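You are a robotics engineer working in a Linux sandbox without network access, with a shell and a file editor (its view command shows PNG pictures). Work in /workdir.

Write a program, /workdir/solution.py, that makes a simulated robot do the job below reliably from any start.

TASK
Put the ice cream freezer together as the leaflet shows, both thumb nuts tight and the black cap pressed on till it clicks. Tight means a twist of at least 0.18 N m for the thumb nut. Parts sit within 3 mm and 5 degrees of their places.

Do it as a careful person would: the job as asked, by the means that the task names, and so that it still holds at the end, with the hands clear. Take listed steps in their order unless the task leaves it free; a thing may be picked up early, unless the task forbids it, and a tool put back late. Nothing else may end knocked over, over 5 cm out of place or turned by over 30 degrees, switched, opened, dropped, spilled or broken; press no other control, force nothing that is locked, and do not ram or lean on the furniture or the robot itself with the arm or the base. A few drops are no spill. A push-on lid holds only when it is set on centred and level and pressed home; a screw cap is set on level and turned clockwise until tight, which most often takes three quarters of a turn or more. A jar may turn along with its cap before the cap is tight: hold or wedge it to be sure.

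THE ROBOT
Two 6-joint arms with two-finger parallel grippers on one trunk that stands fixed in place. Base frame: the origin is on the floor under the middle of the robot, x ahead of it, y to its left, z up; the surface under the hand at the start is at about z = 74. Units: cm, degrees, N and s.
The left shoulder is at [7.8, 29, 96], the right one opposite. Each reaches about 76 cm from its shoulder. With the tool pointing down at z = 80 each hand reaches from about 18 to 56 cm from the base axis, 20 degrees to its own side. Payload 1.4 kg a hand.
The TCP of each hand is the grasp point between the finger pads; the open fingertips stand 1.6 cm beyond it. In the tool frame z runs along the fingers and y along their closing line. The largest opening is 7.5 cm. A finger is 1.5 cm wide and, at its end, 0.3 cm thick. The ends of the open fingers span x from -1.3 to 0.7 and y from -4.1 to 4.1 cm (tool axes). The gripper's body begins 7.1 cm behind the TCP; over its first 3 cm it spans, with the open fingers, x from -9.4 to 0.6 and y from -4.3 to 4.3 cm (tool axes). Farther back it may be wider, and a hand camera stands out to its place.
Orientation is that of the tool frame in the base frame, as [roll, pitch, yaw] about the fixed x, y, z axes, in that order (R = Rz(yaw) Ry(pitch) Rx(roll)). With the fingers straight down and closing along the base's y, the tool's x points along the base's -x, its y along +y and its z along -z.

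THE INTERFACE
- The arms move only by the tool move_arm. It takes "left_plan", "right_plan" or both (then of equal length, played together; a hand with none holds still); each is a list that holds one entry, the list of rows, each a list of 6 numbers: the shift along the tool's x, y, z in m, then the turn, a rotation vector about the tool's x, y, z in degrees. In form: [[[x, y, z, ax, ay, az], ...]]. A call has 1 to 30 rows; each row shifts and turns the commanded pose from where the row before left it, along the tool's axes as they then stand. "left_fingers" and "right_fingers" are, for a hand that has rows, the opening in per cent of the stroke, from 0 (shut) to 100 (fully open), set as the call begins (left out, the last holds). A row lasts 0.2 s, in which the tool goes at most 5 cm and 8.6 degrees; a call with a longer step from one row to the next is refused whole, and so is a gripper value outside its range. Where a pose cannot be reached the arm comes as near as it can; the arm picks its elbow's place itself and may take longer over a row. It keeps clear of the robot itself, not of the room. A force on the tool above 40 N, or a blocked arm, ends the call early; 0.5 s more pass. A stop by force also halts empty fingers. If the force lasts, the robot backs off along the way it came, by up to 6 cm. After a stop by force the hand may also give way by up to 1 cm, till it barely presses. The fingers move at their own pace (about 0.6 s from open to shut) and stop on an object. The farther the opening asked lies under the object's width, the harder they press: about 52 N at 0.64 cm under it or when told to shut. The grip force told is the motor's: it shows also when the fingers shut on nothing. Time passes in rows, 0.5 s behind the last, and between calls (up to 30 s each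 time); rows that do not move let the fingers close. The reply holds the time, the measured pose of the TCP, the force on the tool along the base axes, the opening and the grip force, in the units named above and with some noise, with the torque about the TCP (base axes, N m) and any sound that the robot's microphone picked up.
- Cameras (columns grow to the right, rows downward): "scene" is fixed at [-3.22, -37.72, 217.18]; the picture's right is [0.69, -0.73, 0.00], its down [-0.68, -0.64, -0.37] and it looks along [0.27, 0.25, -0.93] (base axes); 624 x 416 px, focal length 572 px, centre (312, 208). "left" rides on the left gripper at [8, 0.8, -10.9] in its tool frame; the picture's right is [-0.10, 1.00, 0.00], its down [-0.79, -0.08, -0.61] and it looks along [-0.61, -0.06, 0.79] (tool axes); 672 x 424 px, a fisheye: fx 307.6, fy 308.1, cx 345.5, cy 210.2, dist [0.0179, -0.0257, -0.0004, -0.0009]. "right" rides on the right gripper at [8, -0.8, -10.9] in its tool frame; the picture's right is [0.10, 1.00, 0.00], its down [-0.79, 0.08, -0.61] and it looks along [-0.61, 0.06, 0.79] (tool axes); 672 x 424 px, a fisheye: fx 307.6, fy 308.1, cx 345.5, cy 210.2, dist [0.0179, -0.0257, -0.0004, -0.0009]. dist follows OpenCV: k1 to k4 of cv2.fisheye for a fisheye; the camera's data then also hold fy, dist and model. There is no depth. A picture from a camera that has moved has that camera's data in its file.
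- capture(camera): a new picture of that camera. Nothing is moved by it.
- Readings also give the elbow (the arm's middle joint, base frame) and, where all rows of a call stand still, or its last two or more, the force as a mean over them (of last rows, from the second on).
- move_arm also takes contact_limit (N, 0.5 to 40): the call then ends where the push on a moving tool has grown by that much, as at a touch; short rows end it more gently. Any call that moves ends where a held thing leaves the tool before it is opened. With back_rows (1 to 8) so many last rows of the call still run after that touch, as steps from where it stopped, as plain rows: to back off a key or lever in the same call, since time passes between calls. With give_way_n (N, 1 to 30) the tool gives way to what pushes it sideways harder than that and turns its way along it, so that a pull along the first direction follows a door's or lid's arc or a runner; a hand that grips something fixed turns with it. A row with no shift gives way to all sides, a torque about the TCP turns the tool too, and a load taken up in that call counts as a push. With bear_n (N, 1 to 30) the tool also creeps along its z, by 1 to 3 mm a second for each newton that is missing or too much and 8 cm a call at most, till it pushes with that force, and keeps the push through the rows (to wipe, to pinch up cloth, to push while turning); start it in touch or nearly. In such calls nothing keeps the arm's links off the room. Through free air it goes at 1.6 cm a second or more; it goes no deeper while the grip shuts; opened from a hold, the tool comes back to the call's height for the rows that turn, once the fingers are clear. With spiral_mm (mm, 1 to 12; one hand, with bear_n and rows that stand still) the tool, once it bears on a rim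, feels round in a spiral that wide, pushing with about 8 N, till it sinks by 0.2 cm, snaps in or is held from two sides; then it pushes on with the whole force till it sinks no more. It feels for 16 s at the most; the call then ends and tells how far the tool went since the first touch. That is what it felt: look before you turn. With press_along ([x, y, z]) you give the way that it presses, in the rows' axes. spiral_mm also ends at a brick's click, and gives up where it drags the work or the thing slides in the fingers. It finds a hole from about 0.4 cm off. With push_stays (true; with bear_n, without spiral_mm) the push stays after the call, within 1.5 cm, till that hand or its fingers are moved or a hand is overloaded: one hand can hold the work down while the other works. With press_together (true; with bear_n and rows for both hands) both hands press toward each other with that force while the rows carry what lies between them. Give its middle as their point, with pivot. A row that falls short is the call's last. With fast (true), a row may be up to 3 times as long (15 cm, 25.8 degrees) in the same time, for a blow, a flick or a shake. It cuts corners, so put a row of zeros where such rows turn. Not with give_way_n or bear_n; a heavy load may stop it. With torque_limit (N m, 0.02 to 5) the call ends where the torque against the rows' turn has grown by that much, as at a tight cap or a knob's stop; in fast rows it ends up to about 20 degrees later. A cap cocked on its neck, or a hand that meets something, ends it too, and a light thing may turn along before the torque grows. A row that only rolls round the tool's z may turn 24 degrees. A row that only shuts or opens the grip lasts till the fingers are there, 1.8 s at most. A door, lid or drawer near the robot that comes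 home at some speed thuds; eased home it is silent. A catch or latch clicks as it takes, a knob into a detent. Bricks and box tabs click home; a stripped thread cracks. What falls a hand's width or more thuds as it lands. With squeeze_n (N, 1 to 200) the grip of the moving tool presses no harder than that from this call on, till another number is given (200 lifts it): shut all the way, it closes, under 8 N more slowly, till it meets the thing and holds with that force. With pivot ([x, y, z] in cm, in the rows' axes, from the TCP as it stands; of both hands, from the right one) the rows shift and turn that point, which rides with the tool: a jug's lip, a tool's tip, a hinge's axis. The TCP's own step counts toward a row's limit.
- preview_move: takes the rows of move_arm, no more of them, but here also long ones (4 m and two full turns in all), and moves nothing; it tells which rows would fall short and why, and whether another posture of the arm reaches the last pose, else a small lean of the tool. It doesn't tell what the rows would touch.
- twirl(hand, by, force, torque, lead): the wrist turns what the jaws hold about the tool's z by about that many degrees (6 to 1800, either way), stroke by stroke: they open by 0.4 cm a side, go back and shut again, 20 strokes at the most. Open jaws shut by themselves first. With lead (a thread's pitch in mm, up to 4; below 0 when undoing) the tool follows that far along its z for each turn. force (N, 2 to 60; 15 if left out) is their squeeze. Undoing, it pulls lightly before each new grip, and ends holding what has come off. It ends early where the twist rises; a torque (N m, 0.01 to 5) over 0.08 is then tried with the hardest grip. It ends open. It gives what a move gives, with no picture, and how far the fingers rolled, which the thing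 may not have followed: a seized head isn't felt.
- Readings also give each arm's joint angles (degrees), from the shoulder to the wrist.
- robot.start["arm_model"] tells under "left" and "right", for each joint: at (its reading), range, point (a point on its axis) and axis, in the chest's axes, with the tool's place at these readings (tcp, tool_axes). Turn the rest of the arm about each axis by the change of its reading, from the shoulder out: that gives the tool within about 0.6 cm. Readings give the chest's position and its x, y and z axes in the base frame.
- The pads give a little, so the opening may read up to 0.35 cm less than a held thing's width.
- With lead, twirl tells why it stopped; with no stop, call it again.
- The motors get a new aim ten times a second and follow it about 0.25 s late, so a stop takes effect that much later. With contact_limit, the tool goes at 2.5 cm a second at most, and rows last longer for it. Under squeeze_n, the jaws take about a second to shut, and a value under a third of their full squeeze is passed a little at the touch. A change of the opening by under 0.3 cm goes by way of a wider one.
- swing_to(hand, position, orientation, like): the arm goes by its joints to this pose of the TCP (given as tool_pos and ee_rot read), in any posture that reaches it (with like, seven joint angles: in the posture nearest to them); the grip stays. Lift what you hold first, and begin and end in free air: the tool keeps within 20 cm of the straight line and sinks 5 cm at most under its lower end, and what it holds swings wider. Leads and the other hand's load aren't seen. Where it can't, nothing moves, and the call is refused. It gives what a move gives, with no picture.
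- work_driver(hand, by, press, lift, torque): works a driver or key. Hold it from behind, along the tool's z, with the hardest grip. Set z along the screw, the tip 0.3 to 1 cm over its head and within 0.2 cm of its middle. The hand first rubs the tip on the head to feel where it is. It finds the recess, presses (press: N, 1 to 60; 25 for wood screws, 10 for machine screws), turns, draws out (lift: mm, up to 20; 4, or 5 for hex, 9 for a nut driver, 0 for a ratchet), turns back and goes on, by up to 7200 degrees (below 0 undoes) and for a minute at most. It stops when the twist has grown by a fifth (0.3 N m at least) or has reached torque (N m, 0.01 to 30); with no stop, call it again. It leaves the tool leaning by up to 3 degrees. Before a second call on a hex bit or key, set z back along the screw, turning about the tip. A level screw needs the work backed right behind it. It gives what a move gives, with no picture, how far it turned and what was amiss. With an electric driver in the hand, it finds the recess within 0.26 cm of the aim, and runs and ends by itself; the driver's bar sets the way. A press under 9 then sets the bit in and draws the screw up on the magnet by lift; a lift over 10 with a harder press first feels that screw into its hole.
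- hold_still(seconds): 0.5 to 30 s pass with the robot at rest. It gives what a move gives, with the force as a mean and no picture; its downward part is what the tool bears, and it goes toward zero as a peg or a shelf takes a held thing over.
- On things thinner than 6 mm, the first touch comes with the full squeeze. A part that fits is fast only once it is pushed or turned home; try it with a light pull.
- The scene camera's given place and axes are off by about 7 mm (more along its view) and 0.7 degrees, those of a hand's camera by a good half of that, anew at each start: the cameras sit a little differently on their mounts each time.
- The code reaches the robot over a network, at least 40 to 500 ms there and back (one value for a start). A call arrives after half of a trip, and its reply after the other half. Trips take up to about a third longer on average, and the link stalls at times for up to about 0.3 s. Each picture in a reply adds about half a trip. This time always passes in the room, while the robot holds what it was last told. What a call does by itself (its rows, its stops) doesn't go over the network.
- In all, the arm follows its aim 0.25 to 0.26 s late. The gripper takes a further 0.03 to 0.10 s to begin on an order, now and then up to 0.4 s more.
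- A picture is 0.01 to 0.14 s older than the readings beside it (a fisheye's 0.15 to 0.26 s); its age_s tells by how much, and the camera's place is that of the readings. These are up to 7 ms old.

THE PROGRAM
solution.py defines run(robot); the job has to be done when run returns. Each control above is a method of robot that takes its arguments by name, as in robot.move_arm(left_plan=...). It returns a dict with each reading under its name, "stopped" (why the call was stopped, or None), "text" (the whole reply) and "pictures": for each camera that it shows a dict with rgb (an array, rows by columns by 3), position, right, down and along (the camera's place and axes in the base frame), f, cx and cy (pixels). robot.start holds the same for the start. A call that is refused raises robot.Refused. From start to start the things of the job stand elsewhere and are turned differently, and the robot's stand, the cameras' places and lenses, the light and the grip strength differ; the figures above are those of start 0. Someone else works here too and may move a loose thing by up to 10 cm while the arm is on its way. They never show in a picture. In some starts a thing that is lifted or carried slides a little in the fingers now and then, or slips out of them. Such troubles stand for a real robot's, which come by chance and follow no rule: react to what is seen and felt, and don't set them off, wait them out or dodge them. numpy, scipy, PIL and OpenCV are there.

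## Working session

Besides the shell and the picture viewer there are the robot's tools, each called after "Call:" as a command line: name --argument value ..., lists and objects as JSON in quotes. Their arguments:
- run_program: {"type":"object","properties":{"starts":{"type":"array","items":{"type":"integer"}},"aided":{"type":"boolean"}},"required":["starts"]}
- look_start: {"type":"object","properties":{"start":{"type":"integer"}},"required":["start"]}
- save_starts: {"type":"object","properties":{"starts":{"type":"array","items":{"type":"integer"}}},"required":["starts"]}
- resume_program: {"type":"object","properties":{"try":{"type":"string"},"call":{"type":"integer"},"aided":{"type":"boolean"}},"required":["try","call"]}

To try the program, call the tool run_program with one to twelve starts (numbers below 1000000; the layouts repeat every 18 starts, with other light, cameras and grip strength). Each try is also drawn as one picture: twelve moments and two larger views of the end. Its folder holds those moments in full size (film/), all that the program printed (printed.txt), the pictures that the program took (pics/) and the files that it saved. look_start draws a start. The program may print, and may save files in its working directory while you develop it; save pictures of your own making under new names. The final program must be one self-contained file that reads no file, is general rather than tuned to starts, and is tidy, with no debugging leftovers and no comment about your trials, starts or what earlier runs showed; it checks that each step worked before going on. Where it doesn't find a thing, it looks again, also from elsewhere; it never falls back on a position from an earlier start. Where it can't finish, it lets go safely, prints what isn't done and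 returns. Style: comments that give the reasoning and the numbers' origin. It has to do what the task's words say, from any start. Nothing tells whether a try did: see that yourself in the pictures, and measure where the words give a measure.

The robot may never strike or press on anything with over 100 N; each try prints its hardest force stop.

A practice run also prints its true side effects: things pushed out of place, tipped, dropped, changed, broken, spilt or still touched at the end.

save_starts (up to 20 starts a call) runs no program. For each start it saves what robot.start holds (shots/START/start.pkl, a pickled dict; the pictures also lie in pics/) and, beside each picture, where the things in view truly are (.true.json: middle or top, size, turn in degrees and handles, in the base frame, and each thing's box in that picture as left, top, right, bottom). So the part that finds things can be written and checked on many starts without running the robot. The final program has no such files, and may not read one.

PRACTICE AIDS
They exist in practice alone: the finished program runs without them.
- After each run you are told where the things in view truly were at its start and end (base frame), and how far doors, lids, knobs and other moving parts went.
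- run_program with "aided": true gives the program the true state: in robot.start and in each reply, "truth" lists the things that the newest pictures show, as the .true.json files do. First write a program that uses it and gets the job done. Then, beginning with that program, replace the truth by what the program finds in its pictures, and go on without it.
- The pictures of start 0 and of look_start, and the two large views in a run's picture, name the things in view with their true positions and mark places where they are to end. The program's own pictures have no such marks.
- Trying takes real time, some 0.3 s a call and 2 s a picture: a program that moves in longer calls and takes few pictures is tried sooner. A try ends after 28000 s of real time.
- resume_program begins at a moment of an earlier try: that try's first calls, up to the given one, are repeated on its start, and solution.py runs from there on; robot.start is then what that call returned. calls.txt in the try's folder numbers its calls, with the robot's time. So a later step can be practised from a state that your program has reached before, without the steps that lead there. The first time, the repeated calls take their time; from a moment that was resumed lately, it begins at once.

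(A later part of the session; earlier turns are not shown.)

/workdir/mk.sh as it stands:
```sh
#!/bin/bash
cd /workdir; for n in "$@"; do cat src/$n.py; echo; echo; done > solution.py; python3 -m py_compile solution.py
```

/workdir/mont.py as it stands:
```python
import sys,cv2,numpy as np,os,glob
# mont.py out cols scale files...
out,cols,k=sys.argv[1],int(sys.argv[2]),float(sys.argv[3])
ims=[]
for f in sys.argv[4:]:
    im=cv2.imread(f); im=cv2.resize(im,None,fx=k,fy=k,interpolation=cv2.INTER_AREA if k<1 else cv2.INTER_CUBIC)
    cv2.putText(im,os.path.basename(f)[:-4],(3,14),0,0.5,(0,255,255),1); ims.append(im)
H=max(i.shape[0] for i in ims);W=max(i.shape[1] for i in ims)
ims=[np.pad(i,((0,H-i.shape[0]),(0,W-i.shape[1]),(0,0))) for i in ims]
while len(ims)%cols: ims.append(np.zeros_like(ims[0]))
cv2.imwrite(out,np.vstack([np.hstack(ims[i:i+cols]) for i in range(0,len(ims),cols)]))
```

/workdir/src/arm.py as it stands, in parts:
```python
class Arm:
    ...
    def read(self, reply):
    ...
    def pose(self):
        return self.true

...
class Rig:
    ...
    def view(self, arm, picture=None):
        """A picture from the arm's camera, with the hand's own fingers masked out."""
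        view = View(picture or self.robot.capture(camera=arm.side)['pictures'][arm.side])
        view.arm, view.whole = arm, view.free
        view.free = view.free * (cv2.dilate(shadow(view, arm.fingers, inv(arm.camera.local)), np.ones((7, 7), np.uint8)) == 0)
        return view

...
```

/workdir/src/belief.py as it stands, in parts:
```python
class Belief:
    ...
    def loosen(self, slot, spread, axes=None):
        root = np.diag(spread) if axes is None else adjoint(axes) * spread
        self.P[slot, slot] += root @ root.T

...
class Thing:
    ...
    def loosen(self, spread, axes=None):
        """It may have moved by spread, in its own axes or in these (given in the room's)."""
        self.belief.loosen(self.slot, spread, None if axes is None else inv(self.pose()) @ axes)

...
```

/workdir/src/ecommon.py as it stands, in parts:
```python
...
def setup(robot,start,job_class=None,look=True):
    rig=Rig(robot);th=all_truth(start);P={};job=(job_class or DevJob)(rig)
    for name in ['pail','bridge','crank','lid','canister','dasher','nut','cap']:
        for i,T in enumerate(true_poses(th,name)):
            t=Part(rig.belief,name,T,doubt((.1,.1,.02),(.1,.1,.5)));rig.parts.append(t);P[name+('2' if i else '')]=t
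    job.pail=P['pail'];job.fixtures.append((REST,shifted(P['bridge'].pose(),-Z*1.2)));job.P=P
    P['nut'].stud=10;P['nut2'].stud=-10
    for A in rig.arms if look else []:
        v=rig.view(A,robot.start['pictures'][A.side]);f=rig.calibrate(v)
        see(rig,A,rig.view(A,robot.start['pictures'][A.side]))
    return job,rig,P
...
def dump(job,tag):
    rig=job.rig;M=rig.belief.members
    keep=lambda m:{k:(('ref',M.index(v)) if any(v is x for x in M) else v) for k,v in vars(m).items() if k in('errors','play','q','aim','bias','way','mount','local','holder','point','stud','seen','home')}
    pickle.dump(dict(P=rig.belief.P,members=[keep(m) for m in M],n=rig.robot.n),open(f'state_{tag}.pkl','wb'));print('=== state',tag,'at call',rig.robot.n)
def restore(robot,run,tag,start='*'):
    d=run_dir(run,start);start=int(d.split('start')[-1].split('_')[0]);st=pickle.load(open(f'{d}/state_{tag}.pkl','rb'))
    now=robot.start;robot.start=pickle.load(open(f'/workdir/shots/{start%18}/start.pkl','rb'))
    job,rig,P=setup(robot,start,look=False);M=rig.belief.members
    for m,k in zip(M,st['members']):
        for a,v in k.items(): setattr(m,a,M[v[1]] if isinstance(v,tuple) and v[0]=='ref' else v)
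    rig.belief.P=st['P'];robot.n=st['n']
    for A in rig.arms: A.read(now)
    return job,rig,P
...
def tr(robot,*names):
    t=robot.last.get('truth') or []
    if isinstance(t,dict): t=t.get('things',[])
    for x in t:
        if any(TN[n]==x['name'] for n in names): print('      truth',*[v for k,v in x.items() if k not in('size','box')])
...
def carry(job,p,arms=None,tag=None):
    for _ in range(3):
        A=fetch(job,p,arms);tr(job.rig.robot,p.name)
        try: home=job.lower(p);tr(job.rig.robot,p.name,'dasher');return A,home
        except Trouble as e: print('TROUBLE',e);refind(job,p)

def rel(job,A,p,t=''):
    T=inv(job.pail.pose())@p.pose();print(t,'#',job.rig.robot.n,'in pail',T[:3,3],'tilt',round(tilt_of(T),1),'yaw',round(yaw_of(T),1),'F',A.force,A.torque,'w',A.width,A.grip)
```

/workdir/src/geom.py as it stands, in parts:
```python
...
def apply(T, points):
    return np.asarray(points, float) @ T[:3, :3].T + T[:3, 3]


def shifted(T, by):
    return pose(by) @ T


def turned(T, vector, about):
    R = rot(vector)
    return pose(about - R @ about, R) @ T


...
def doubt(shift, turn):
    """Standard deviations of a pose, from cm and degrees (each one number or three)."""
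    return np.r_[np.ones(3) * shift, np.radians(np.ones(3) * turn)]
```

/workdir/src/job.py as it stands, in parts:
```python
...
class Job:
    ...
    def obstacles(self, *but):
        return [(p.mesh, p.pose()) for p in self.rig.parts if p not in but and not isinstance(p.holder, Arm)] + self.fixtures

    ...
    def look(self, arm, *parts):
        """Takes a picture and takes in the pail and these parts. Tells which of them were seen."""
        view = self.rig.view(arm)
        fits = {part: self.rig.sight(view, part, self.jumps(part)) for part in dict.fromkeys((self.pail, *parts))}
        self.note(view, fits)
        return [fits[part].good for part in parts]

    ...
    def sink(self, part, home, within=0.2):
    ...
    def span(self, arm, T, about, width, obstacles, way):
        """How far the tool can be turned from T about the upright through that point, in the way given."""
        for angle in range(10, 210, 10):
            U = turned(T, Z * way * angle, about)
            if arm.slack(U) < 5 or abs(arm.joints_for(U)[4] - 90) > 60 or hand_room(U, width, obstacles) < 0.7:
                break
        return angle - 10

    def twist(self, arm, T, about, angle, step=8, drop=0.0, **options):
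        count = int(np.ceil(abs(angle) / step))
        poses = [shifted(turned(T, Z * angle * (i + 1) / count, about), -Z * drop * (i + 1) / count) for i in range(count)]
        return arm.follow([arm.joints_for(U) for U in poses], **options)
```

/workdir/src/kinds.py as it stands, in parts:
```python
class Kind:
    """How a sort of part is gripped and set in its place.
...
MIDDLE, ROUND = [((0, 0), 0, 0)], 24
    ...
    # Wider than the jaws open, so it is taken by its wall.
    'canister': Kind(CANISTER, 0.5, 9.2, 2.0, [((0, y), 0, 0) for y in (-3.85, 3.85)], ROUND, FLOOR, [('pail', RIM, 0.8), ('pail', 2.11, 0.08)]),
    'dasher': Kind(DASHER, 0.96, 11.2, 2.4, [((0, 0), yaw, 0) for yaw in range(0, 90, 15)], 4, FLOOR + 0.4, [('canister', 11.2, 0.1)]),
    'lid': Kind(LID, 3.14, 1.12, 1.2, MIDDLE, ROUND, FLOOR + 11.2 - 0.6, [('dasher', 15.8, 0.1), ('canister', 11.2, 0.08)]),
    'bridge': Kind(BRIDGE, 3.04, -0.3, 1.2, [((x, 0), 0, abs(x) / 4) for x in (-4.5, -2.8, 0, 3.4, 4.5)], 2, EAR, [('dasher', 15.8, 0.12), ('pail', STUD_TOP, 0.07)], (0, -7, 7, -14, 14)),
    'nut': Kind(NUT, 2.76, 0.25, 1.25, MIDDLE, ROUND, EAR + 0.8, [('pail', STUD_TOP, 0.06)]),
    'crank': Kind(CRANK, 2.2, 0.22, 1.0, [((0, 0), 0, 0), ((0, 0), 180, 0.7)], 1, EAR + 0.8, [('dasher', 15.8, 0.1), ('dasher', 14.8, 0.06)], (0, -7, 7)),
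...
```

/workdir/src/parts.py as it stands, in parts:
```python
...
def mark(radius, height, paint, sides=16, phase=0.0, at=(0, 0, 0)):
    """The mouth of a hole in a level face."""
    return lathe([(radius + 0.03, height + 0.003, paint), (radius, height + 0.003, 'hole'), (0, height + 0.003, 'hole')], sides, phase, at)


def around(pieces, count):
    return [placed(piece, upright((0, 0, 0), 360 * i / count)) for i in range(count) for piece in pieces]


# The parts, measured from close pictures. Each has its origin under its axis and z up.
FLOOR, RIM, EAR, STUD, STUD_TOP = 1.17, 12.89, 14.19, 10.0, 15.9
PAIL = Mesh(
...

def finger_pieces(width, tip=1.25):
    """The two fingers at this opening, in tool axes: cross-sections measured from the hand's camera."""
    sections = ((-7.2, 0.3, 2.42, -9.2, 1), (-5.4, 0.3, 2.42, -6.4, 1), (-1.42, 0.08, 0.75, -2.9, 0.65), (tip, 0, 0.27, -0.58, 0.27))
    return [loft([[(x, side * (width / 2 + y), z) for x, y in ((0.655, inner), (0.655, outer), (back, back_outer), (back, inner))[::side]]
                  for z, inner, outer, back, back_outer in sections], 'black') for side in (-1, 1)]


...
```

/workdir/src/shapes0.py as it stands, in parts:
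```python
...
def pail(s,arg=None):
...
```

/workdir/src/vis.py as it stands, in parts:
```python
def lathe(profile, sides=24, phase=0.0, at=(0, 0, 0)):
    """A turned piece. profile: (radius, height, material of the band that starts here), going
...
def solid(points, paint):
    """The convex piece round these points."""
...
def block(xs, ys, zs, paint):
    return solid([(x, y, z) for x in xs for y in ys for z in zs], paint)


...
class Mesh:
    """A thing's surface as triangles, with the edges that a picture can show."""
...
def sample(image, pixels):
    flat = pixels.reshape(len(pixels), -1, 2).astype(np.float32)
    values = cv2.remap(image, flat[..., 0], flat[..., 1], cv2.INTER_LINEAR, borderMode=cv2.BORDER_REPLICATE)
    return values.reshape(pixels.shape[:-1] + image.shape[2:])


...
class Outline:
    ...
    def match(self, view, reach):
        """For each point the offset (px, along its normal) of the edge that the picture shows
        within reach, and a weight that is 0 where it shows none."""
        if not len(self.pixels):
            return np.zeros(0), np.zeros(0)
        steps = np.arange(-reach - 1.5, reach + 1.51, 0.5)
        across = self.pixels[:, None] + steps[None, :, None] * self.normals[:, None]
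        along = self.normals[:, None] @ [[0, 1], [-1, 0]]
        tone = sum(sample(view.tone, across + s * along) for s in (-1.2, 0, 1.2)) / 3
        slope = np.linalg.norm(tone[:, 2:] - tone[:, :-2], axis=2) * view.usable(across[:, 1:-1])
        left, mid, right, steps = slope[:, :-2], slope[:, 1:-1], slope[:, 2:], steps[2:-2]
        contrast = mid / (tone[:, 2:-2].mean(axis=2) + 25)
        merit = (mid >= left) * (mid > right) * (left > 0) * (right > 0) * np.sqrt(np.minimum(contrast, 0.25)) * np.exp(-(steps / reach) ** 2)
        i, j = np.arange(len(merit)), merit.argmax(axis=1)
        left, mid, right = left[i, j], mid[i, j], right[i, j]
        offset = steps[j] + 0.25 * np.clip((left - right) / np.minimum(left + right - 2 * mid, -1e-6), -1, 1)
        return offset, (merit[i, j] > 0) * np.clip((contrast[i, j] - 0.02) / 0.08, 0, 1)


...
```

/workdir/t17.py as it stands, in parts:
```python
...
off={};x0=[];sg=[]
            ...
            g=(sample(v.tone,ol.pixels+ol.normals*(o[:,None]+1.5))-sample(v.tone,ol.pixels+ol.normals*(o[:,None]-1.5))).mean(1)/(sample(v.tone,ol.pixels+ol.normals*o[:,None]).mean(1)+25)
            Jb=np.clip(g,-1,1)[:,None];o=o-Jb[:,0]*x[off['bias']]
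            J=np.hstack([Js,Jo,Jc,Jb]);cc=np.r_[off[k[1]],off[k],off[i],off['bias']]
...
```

View /workdir/v/m.png

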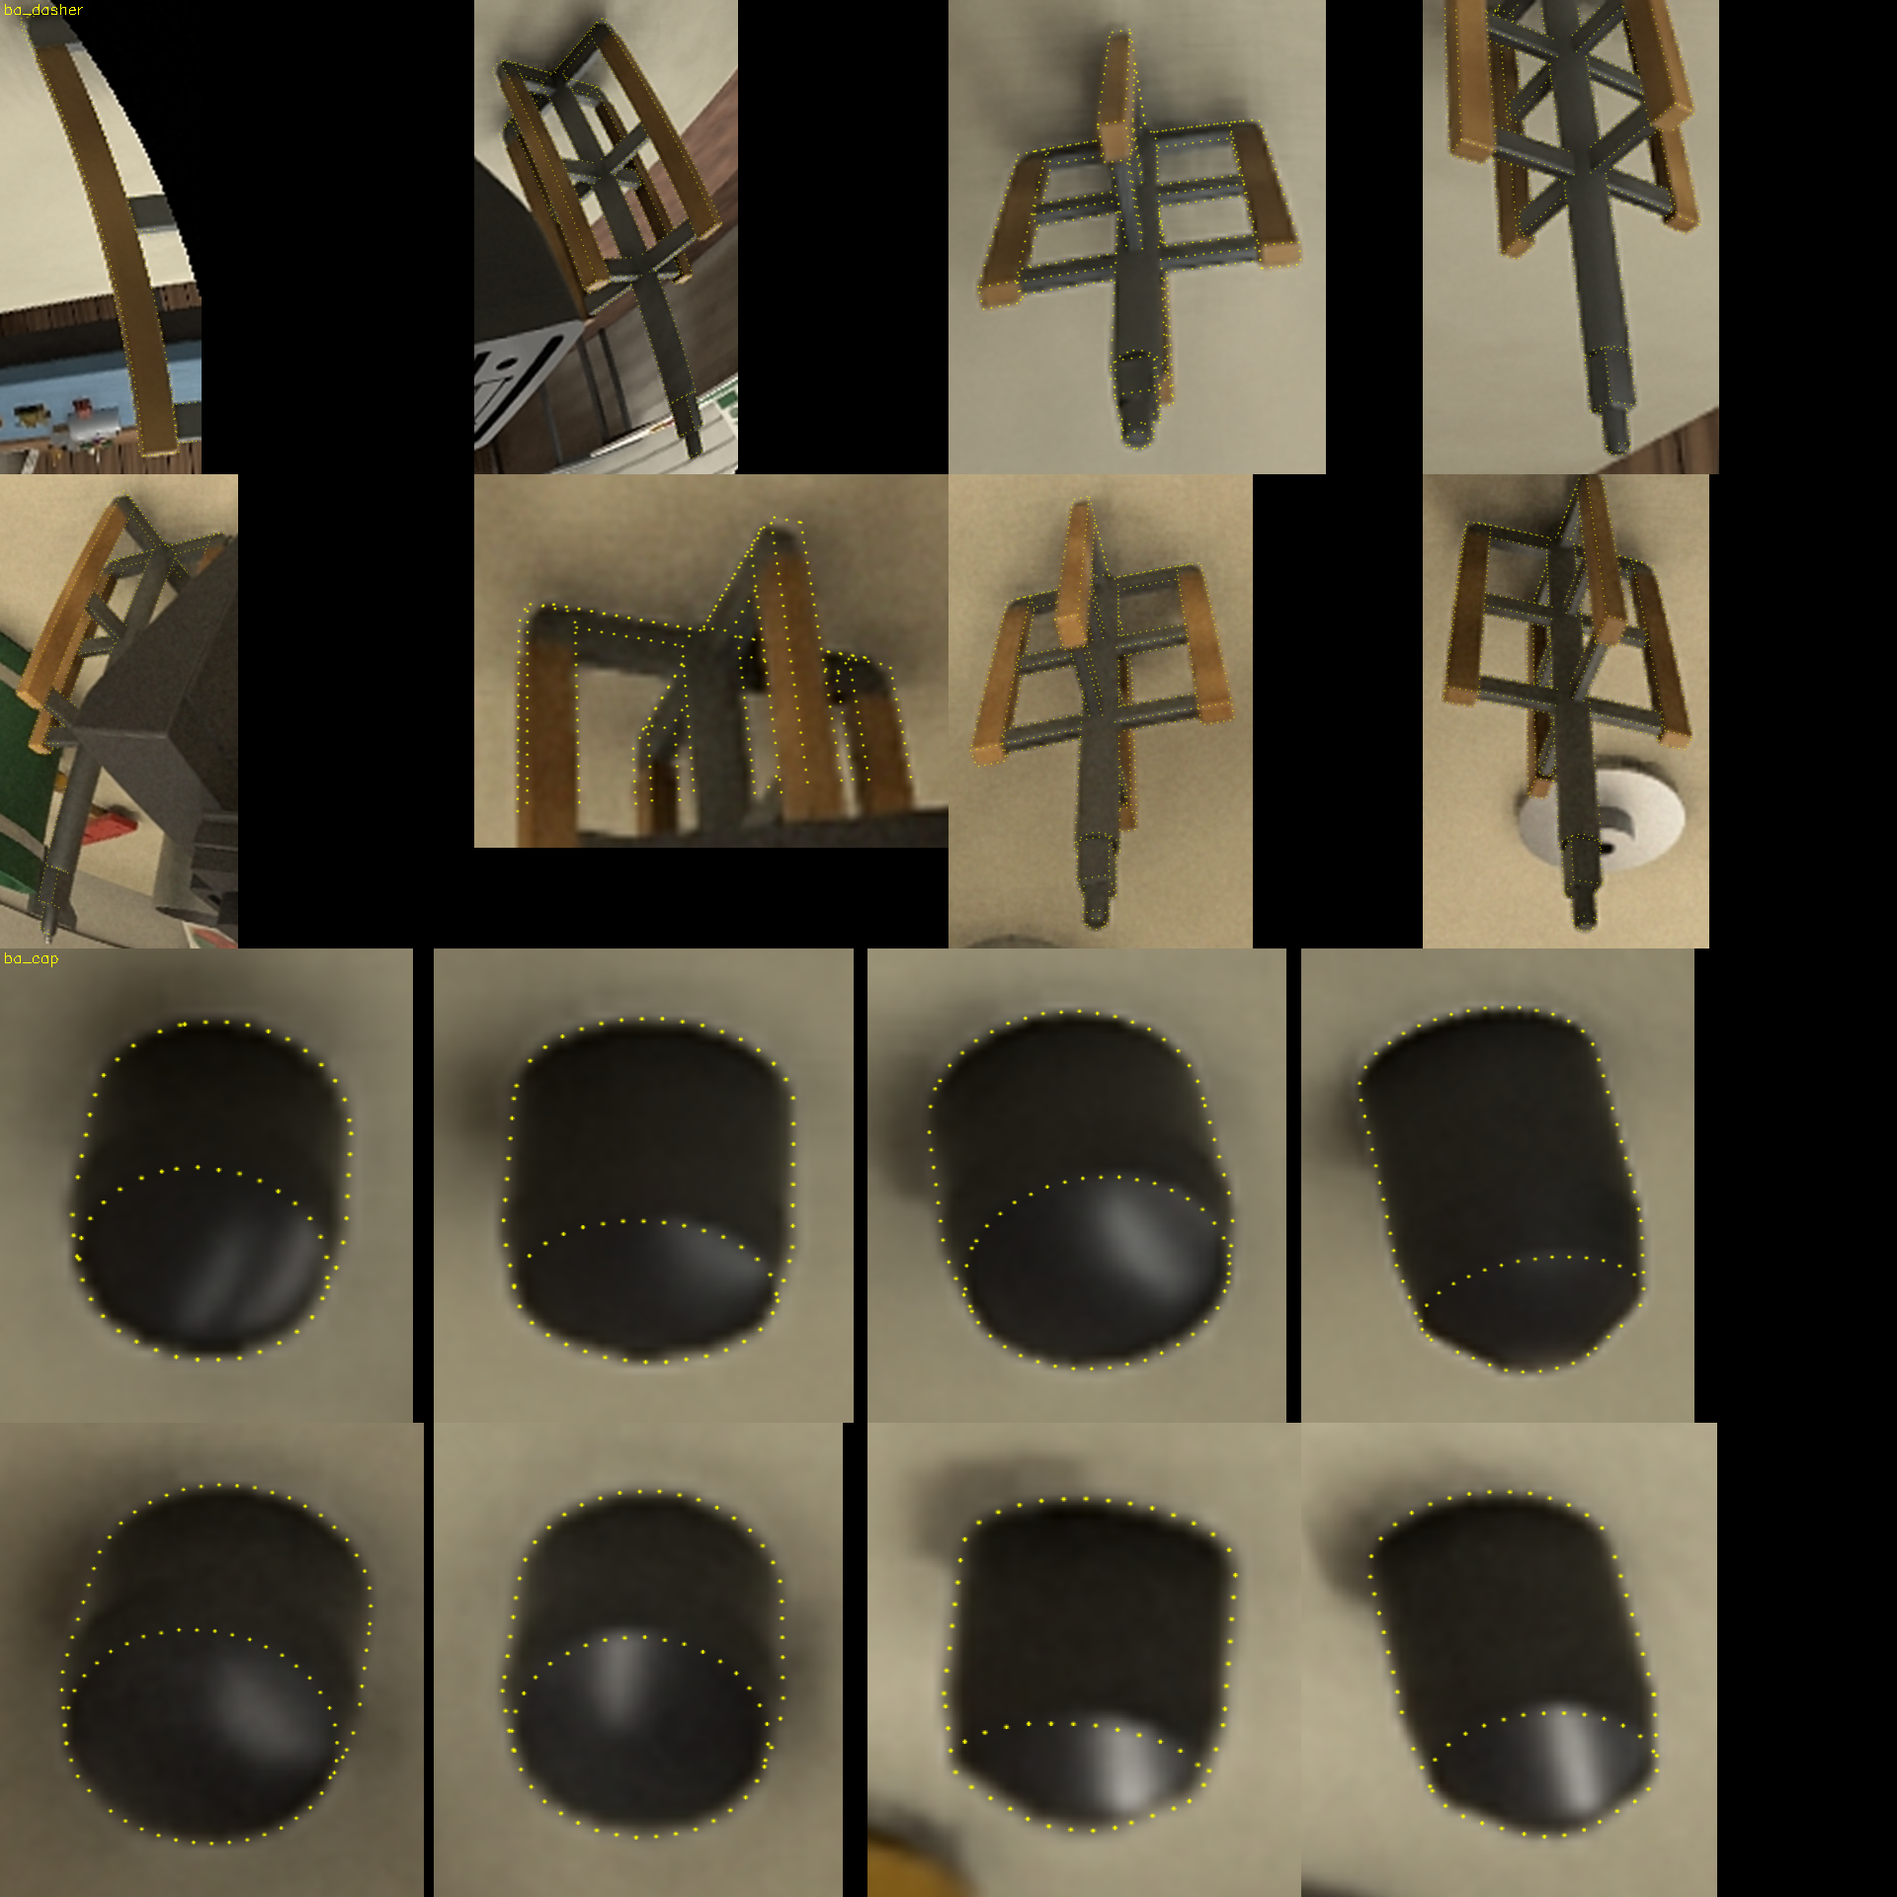

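View /workdir/v/c.png

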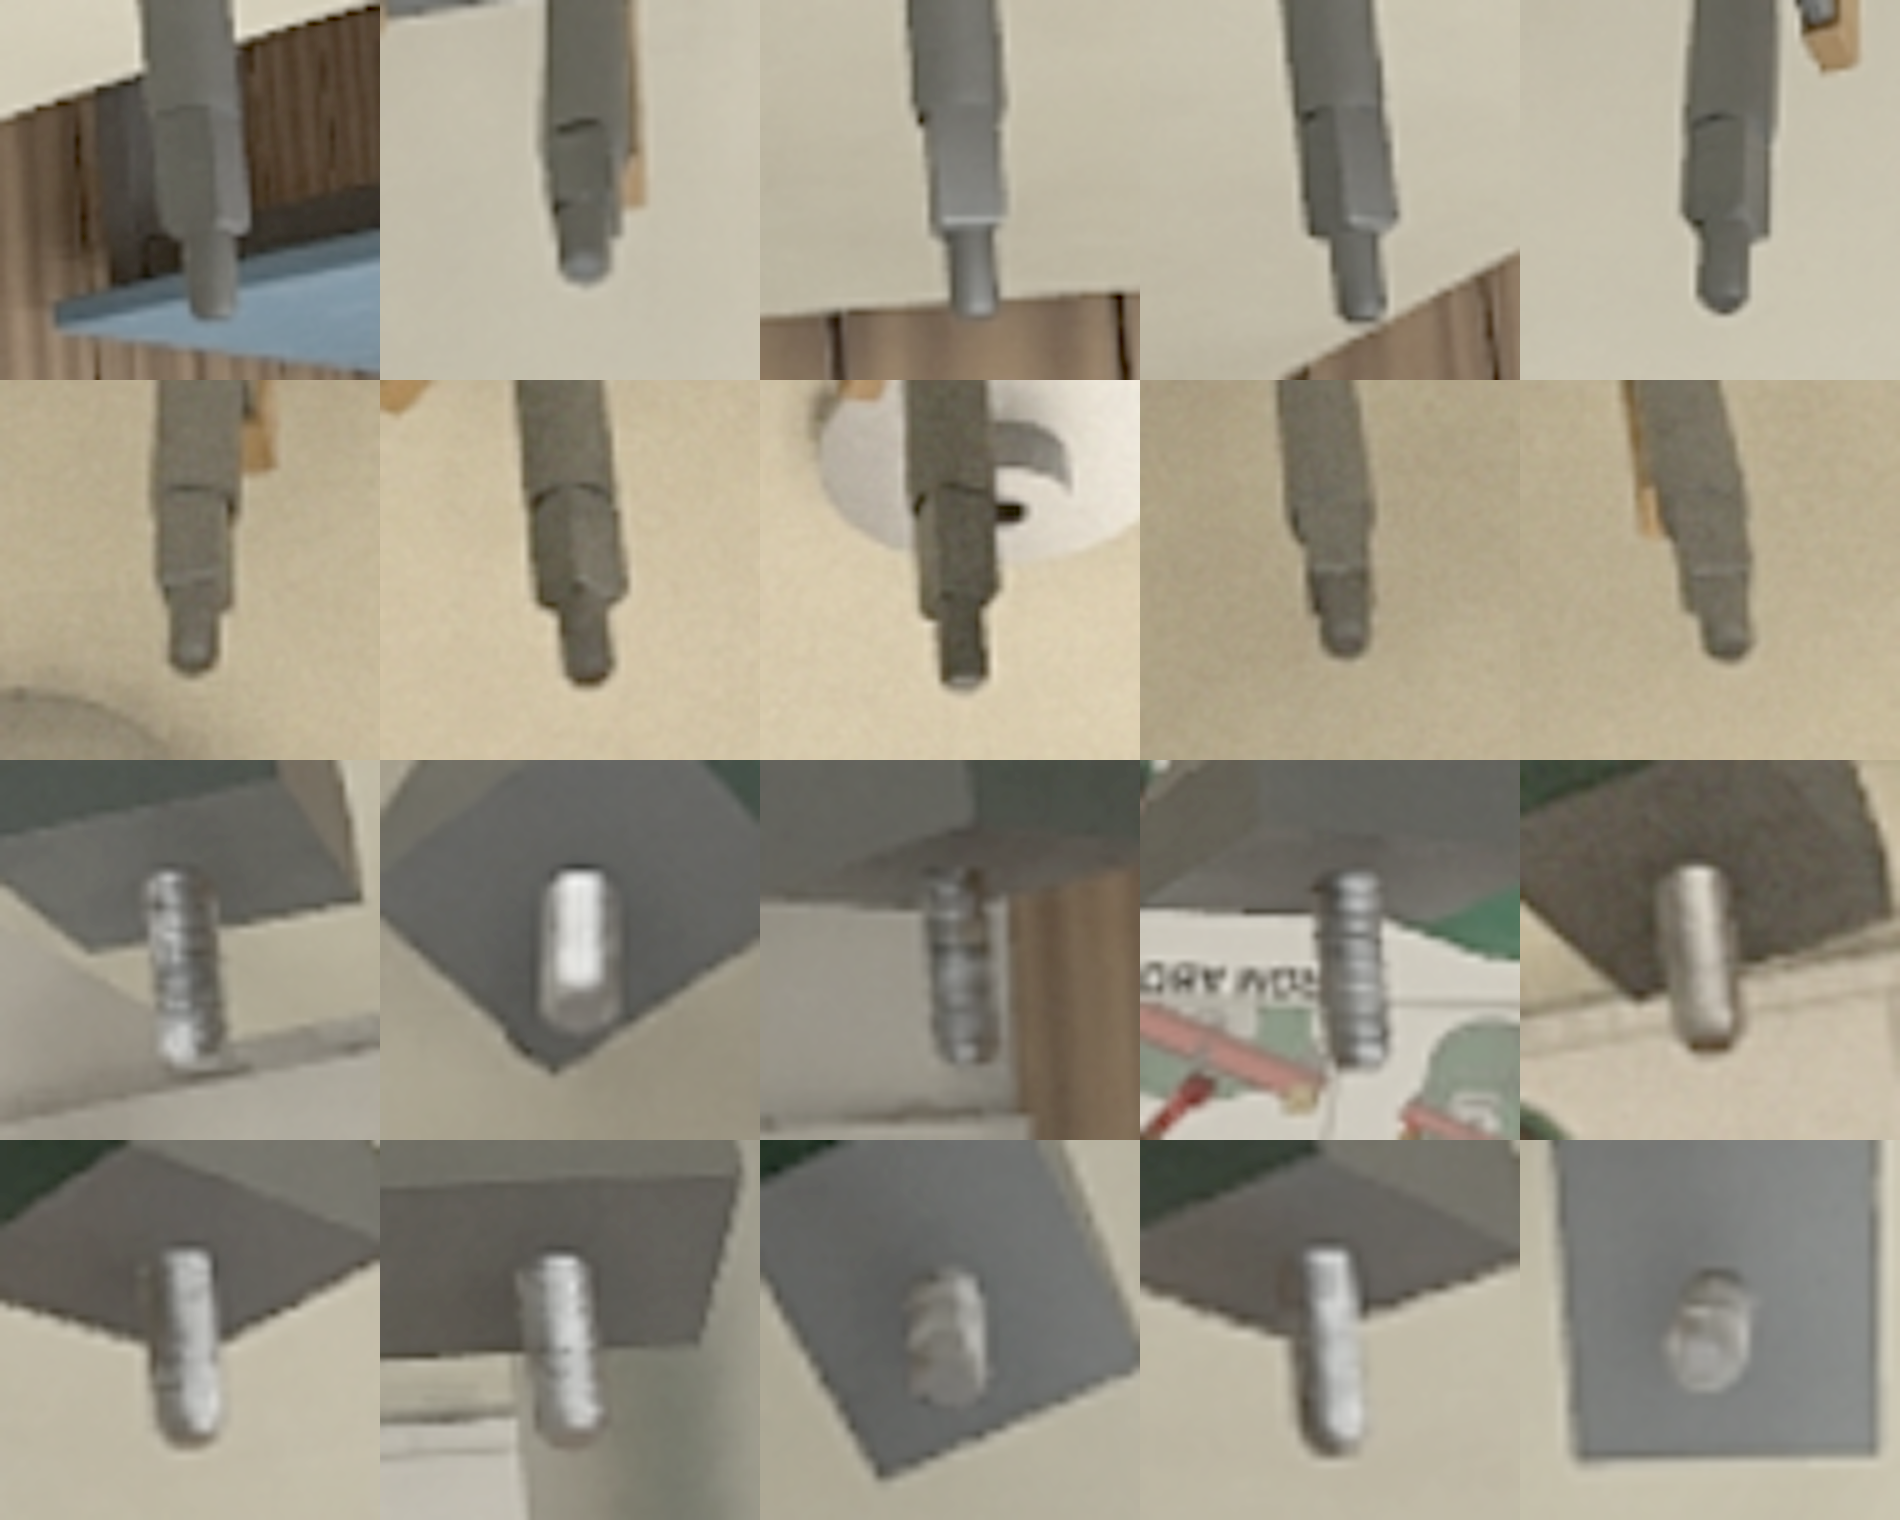

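```bash
cd /workdir && time python3 t17.py dasher.fh=0.9 dasher.b0=0.9 dasher.bi=2.62 dasher.ch=.35 dasher.fo=3.45 pail.sr=.3 pail.rim=13 pail.ear=14.3 pail.h1=1.93 pail.h2=2.83 pail.h3=9.96 pail.h4=10.86 pail.sh=2.3 pail.e1=13.5 bridge.rw=1.2 bridge.rh=.9 bridge.h=.8 crank.w=.68 crank.a1=.7 cap.z2=1.5 nut.z=.4 lid.h=2.3; python3 mont.py v/m.png 1 1 v/ba_dasher.png v/ba_pail.png
```

```text
bias [-0.29]
pail med 0.206 r0=7.601(0.003), r1=8.609(0.003), h1=1.914(0.003), h2=2.816(0.003), h3=9.943(0.004), h4=10.852(0.004), rim=12.973(0.004), r2=7.697(0.003), r3=6.765(0.007), floor=1.204(0.014), so=4.924(0.006), sh=2.532(0.013), si=3.966(0.009), ew=1.303(0.002), ei=8.295(0.004), eo=11.293(0.005), ear=14.280(0.005), e1=13.464(0.009), e2=9.452(0.006), sr=0.280(0.003), top=15.871(0.007), stud=9.884(0.005)
canister med 0.199 r=3.993(0.002), h=11.166(0.004), ri=3.706(0.002), f=0.353(0.052)
lid med 0.157 z0=0.562(0.006), z1=0.829(0.005), r=4.266(0.002), rk=1.604(0.002), h=2.285(0.006), rh=0.572(0.003)
dasher med 0.255 r=0.500(0.002), z1=13.630(0.011), q=0.345(0.003), z2=14.814(0.013), p=0.271(0.004), h=15.788(0.011), bi=2.621(0.002), bo=3.470(0.002), bt=0.274(0.002), b0=0.906(0.011), b1=9.249(0.006), fo=3.365(0.010), fw=0.224(0.004), fh=0.858(0.009), cw=0.160(0.002), ch=0.349(0.003), c1=4.725(0.006), c2=8.732(0.006)
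bridge med 0.282 l=11.268(0.004), rc=0.591(0.004), re=0.379(0.003), x=9.884(0.005), w=1.516(0.001), h=0.744(0.002), rw=1.511(0.002), rh=0.848(0.002)
crank med 0.174 u=1.103(0.001), uh=1.191(0.003), q=0.392(0.003), l=6.729(0.006), w=0.658(0.002), a0=0.051(0.004), a1=0.612(0.004), kx=5.786(0.003), k0=0.573(0.005), k1=0.813(0.004), k2=1.084(0.003), kz2=3.347(0.019), k3=0.949(0.003), k4=0.766(0.005), h=4.897(0.005)
nut med 0.156 r=1.396(0.001), rh=0.322(0.002), h=1.481(0.003), z=0.392(0.003), rf=0.855(0.007), ph=-0.002(0.274)
cap med 0.154 r0=0.941(0.002), r=0.932(0.002), z1=1.093(0.021), r2=0.849(0.001), r3=0.421(0.019), z3=1.785(0.010), h=1.800(0.050)
real	0m25.175s
user	0m37.497s
sys	0m1.678s
```

View /workdir/v/m.png

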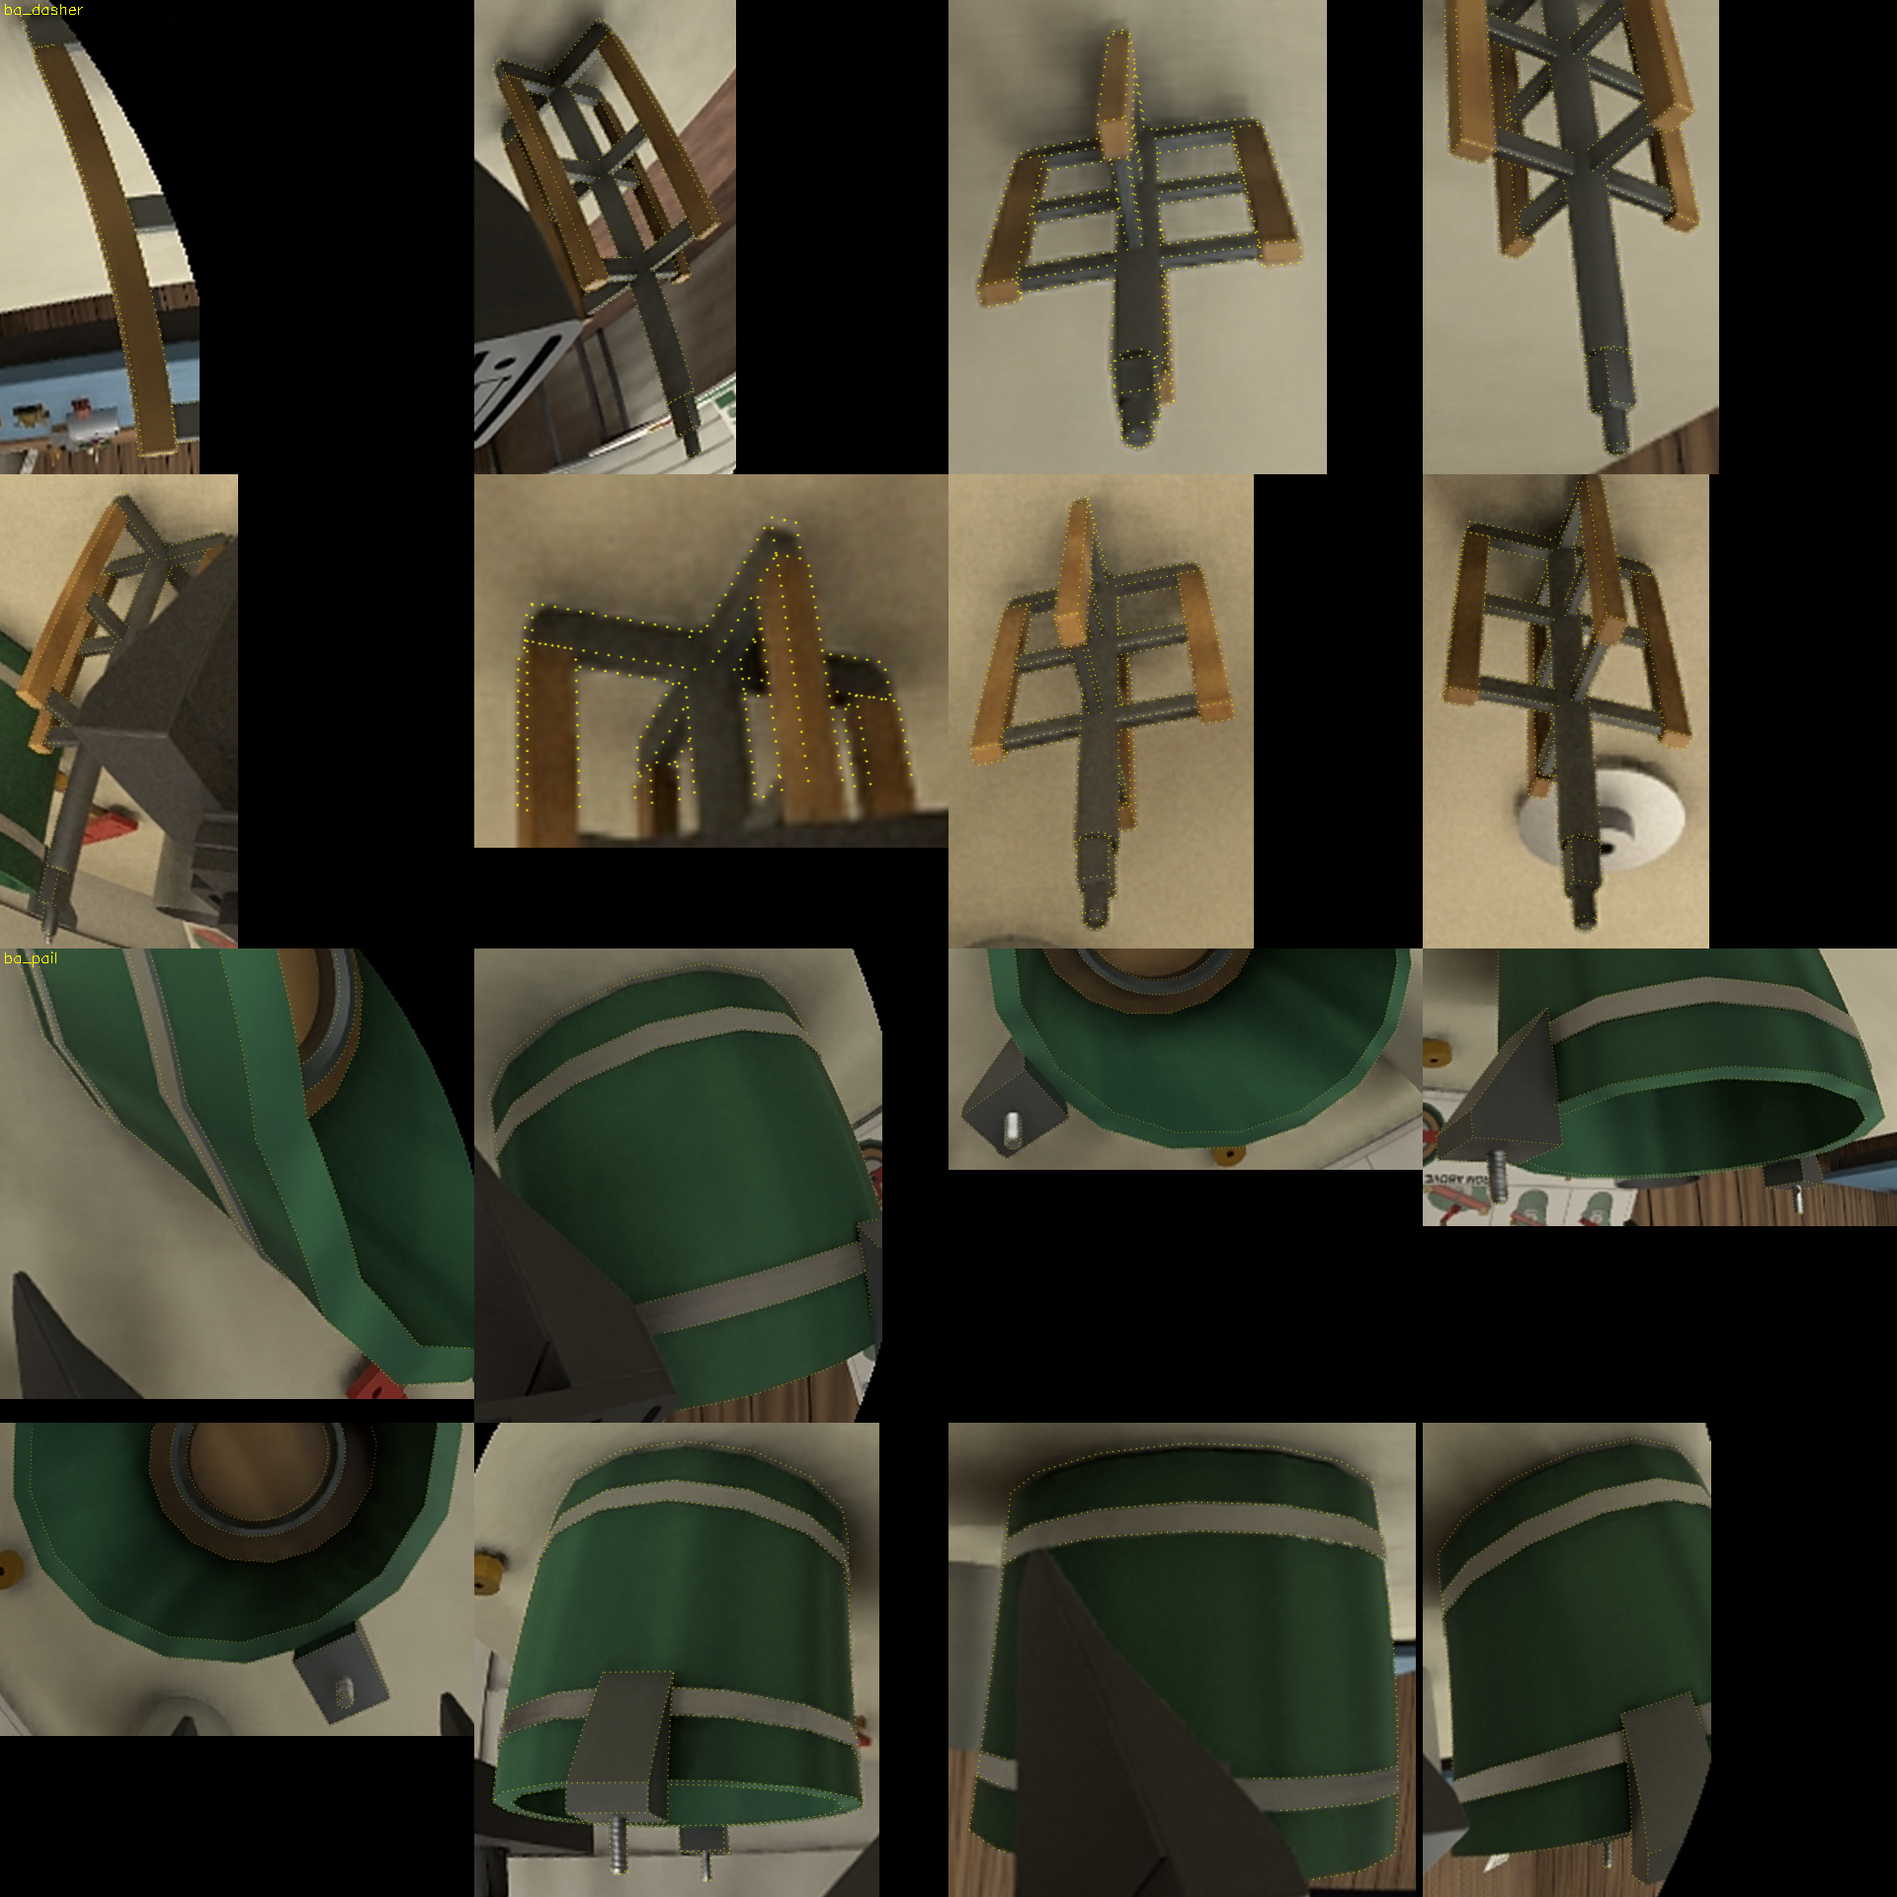

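```bash
cd /workdir && python3 - <<'E'
s=open('src/parts.py').read()
a=s.index("FLOOR, RIM");b=s.index("def finger_pieces")
s=s[:a]+'''FLOOR, RIM, EAR, STUD, STUD_TOP = 1.2, 13.0, 14.3, 9.9, 15.9
PAIL = Mesh(
    lathe([(0, 0, 'green'), (7.6, 0, 'green'), (7.75, 1.92, 'hoop'), (7.82, 2.82, 'green'), (8.37, 9.96, 'hoop'),
           (8.44, 10.87, 'green'), (8.61, RIM, 'green'), (7.7, RIM, 'green'), (6.77, FLOOR, 'wood'), (0, FLOOR, 'wood')], 16),
    lathe([(5, FLOOR, 'iron'), (5, 2.3, 'iron'), (4.08, 2.3, 'iron'), (4.08, FLOOR, 'iron')], 32),
    *around([solid([(x, y, z) for y in (-1.3, 1.3) for x, z in ((8.3, EAR), (11.3, EAR), (11.3, 13.48), (8.27, 9.47))], 'iron'),
             lathe([(0.28, EAR, 'tin'), (0.28, 15.82, 'tin'), (0.2, STUD_TOP, 'tin'), (0, STUD_TOP, 'tin')], 12, at=(STUD, 0, 0))], 2))
CANISTER = Mesh(lathe([(0, 0, 'tin'), (4, 0, 'tin'), (4, 11.19, 'tin'), (3.7, 11.19, 'tin'), (3.7, 0.4, 'tin'), (0, 0.4, 'tin')], 40))
DASHER = Mesh(
    lathe([(0, 0.1, 'iron'), (0.5, 0.1, 'iron'), (0.5, 13.65, 'iron'), (0, 13.65, 'iron')], 16),
    block((-0.345, 0.345), (-0.345, 0.345), (13.65, 14.83), 'iron'),
    lathe([(0.27, 14.83, 'iron'), (0.27, 15.68, 'iron'), (0.17, 15.8, 'iron'), (0, 15.8, 'iron')], 12),
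    *around([block((2.62, 3.47), (-0.275, 0.275), (0.9, 9.26), 'wood'), block((0.3, 3.4), (-0.225, 0.225), (0, 0.88), 'iron'),
             block((0.3, 2.62), (-0.16, 0.16), (4.38, 5.08), 'iron'), block((0.3, 2.62), (-0.16, 0.16), (8.39, 9.09), 'iron')], 4))
LID = Mesh(lathe([(0, 0, 'tin'), (3.6, 0, 'tin'), (3.6, 0.58, 'tin'), (4.26, 0.58, 'tin'), (4.26, 0.84, 'tin'), (1.6, 0.84, 'tin'),
                  (1.6, 2.3, 'tin'), (0.57, 2.3, 'hole'), (0, 2.3, 'hole')], 40))
BRIDGE = Mesh(block((-11.28, 11.28), (-1.51, 1.51), (0, 0.76), 'red'), mark(0.59, 0.76, 'red'),
              *around([mark(0.38, 0.76, 'red', at=(STUD, 0, 0)), block((-7, 7), (1.45, 1.51), (0.76, 0.86), 'red')], 2))
REST = Mesh(block((-7, 7), (-0.6, 0.6), (0, 0.5), 'wood'), *around([block((6, 7), (-2.5, 2.5), (0, 1.2), 'wood')], 2))
CRANK = Mesh(
    block((-1.1, 1.1), (-1.1, 1.1), (0, 1.2), 'red'), mark(0.555, 1.2, 'red', 4, 45), block((1.1, 6.73), (-0.66, 0.66), (0.04, 0.63), 'red'),
    lathe([(0.57, 0.63, 'wood'), (0.81, 2, 'wood'), (1.085, 3.35, 'wood'), (0.95, 4.6, 'wood'), (0.77, 4.92, 'wood'), (0, 4.92, 'wood')], 20, at=(5.79, 0, 0)))
NUT = Mesh(lathe([(0, 0, 'hole'), (0.36, 0, 'brass'), (0.85, 0, 'brass'), (0.85, 0.4, 'brass'), (1.4, 0.4, 'brass'), (1.4, 1.49, 'brass'),
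                  (0.32, 1.49, 'hole'), (0, 1.49, 'hole')], 12))
CAP = Mesh(lathe([(0, 0, 'black'), (0.94, 0, 'black'), (0.935, 1.1, 'black'), (0.85, 1.5, 'black'), (0.42, 1.78, 'black'), (0, 1.8, 'black')]))


'''+s[b:]
open('src/parts.py','w').write(s)
s=open('src/vis.py').read()
s=s.replace("""        return offset, (merit[i, j] > 0)""","""        # The picture's gamma shifts an edge toward its darker side: by 0.3 px at full contrast.
        before, at, after = (sample(view.tone, self.pixels + self.normals * (offset[:, None] + s)).mean(axis=1) for s in (-1.5, 0, 1.5))
        offset += 0.3 * np.clip((after - before) / (at + 25), -1, 1)
        return offset, (merit[i, j] > 0)""")
open('src/vis.py','w').write(s)
s=open('src/kinds.py').read()
s=s.replace("Kind(NUT, 2.76, 0.25, 1.25, MIDDLE, ROUND,","Kind(NUT, 2.7, 0.25, 1.25, [((0, 0), 15, 0)], 12,").replace("('pail', 2.11, 0.08)","('pail', 2.4, 0.08)").replace("Kind(LID, 3.14","Kind(LID, 3.2").replace("Kind(DASHER, 0.96","Kind(DASHER, 1.0")
open('src/kinds.py','w').write(s)
s=open('src/ecommon.py').read()
s=s.replace("P['nut'].stud=10;P['nut2'].stud=-10","P['nut'].stud=STUD;P['nut2'].stud=-STUD").replace("    rig.belief.P=st['P'];","    P['nut'].stud=np.sign(P['nut'].stud)*STUD;P['nut2'].stud=-P['nut'].stud\n    rig.belief.P=st['P'];")
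open('src/ecommon.py','w').write(s)
s=open('t17.py').read()
s=s.replace("o=o-Jb[:,0]*x[off['bias']]","o=o-Jb[:,0]*x[off['bias']]  # (match now corrects -0.3)")
open('t17.py','w').write(s)
E
cat > src/e9.py <<'E'
def main(robot,start):
    job,rig,P=restore(robot,13,'bridge',3)
    job.pail.loosen(doubt(.15,.3))
    p=P['nut'];A,home=carry(job,p);dump(job,'nut_held')
    job.sink(p,home,0.65);tr(robot,'nut');dump(job,'nut_on')
    about=apply(job.pail.pose(),[p.stud,0,15]);T=A.pose();obs=job.obstacles()
    print('span',[job.span(A,T,about,3.6,obs,w) for w in(1,-1)],A.q)
    a=min(90,job.span(A,T,about,3.6,obs,-1))
    for k in range(int(a/30)):
        job.twist(A,shifted(T,-Z*.3),about,-30,free=False);T=turned(T,-Z*30,about);job.look(A,p);rel(job,A,p);tr(robot,'nut')
    dump(job,'nut_turned')
E
./mk.sh geom vis belief parts arm plan kinds job devbase ecommon e9
```

```text
(no output)
```

Call:
resume_program --try "runs/013_start3" --call 114 --aided true

```text
start 3: the program ran to its end; ended at 198 s after 19 calls; force stops 0; side effects: churn nut0 is still touched; picture: runs/015_start3/film.png
truly, at the start (base frame, cm): freezer pail middle [43.9, 1.1, 81.9], turned -94.0 degrees; cream canister middle [56.1, 28.6, 79.6], turned -137.0 degrees; dasher middle [23.8, 7.9, 81.9], turned -62.0 degrees; canister lid middle [38.4, 35.2, 75.2], turned -92.0 degrees; bridge middle [35.6, -30.2, 75.7], turned -111.0 degrees; crank middle [24.2, -8.9, 76.5], turned -97.0 degrees; thumb nut middle [54.6, -28.7, 74.7], turned -109.0 degrees; thumb nut middle [30.9, -7.7, 74.7], turned 133.0 degrees; crank cap middle [23.5, -24.9, 74.9], turned -177.0 degrees; bridge rest middle [35.6, -30.2, 74.6], turned -111.0 degrees
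truly, at the end (base frame, cm): freezer pail middle [43.9, 1.0, 81.9], turned -94.0 degrees; cream canister middle [44.1, 1.0, 80.8], turned -171.0 degrees; dasher middle [44.1, 1.1, 83.5], turned -93.0 degrees; canister lid middle [44.2, 1.1, 87.0], turned -146.0 degrees; bridge middle [44.0, 1.1, 88.8], turned -94.0 degrees; crank middle [24.2, -8.9, 76.5], turned -97.0 degrees; thumb nut middle [43.3, -8.9, 90.4], turned 175.0 degrees; thumb nut middle [30.9, -7.7, 74.7], turned 133.0 degrees; crank cap middle [23.5, -24.9, 74.9], turned -177.0 degrees; bridge rest middle [35.6, -30.2, 74.6], turned -111.0 degrees; leaflet middle [73.1, -11.4, 87.3], turned -88.0 degrees
```

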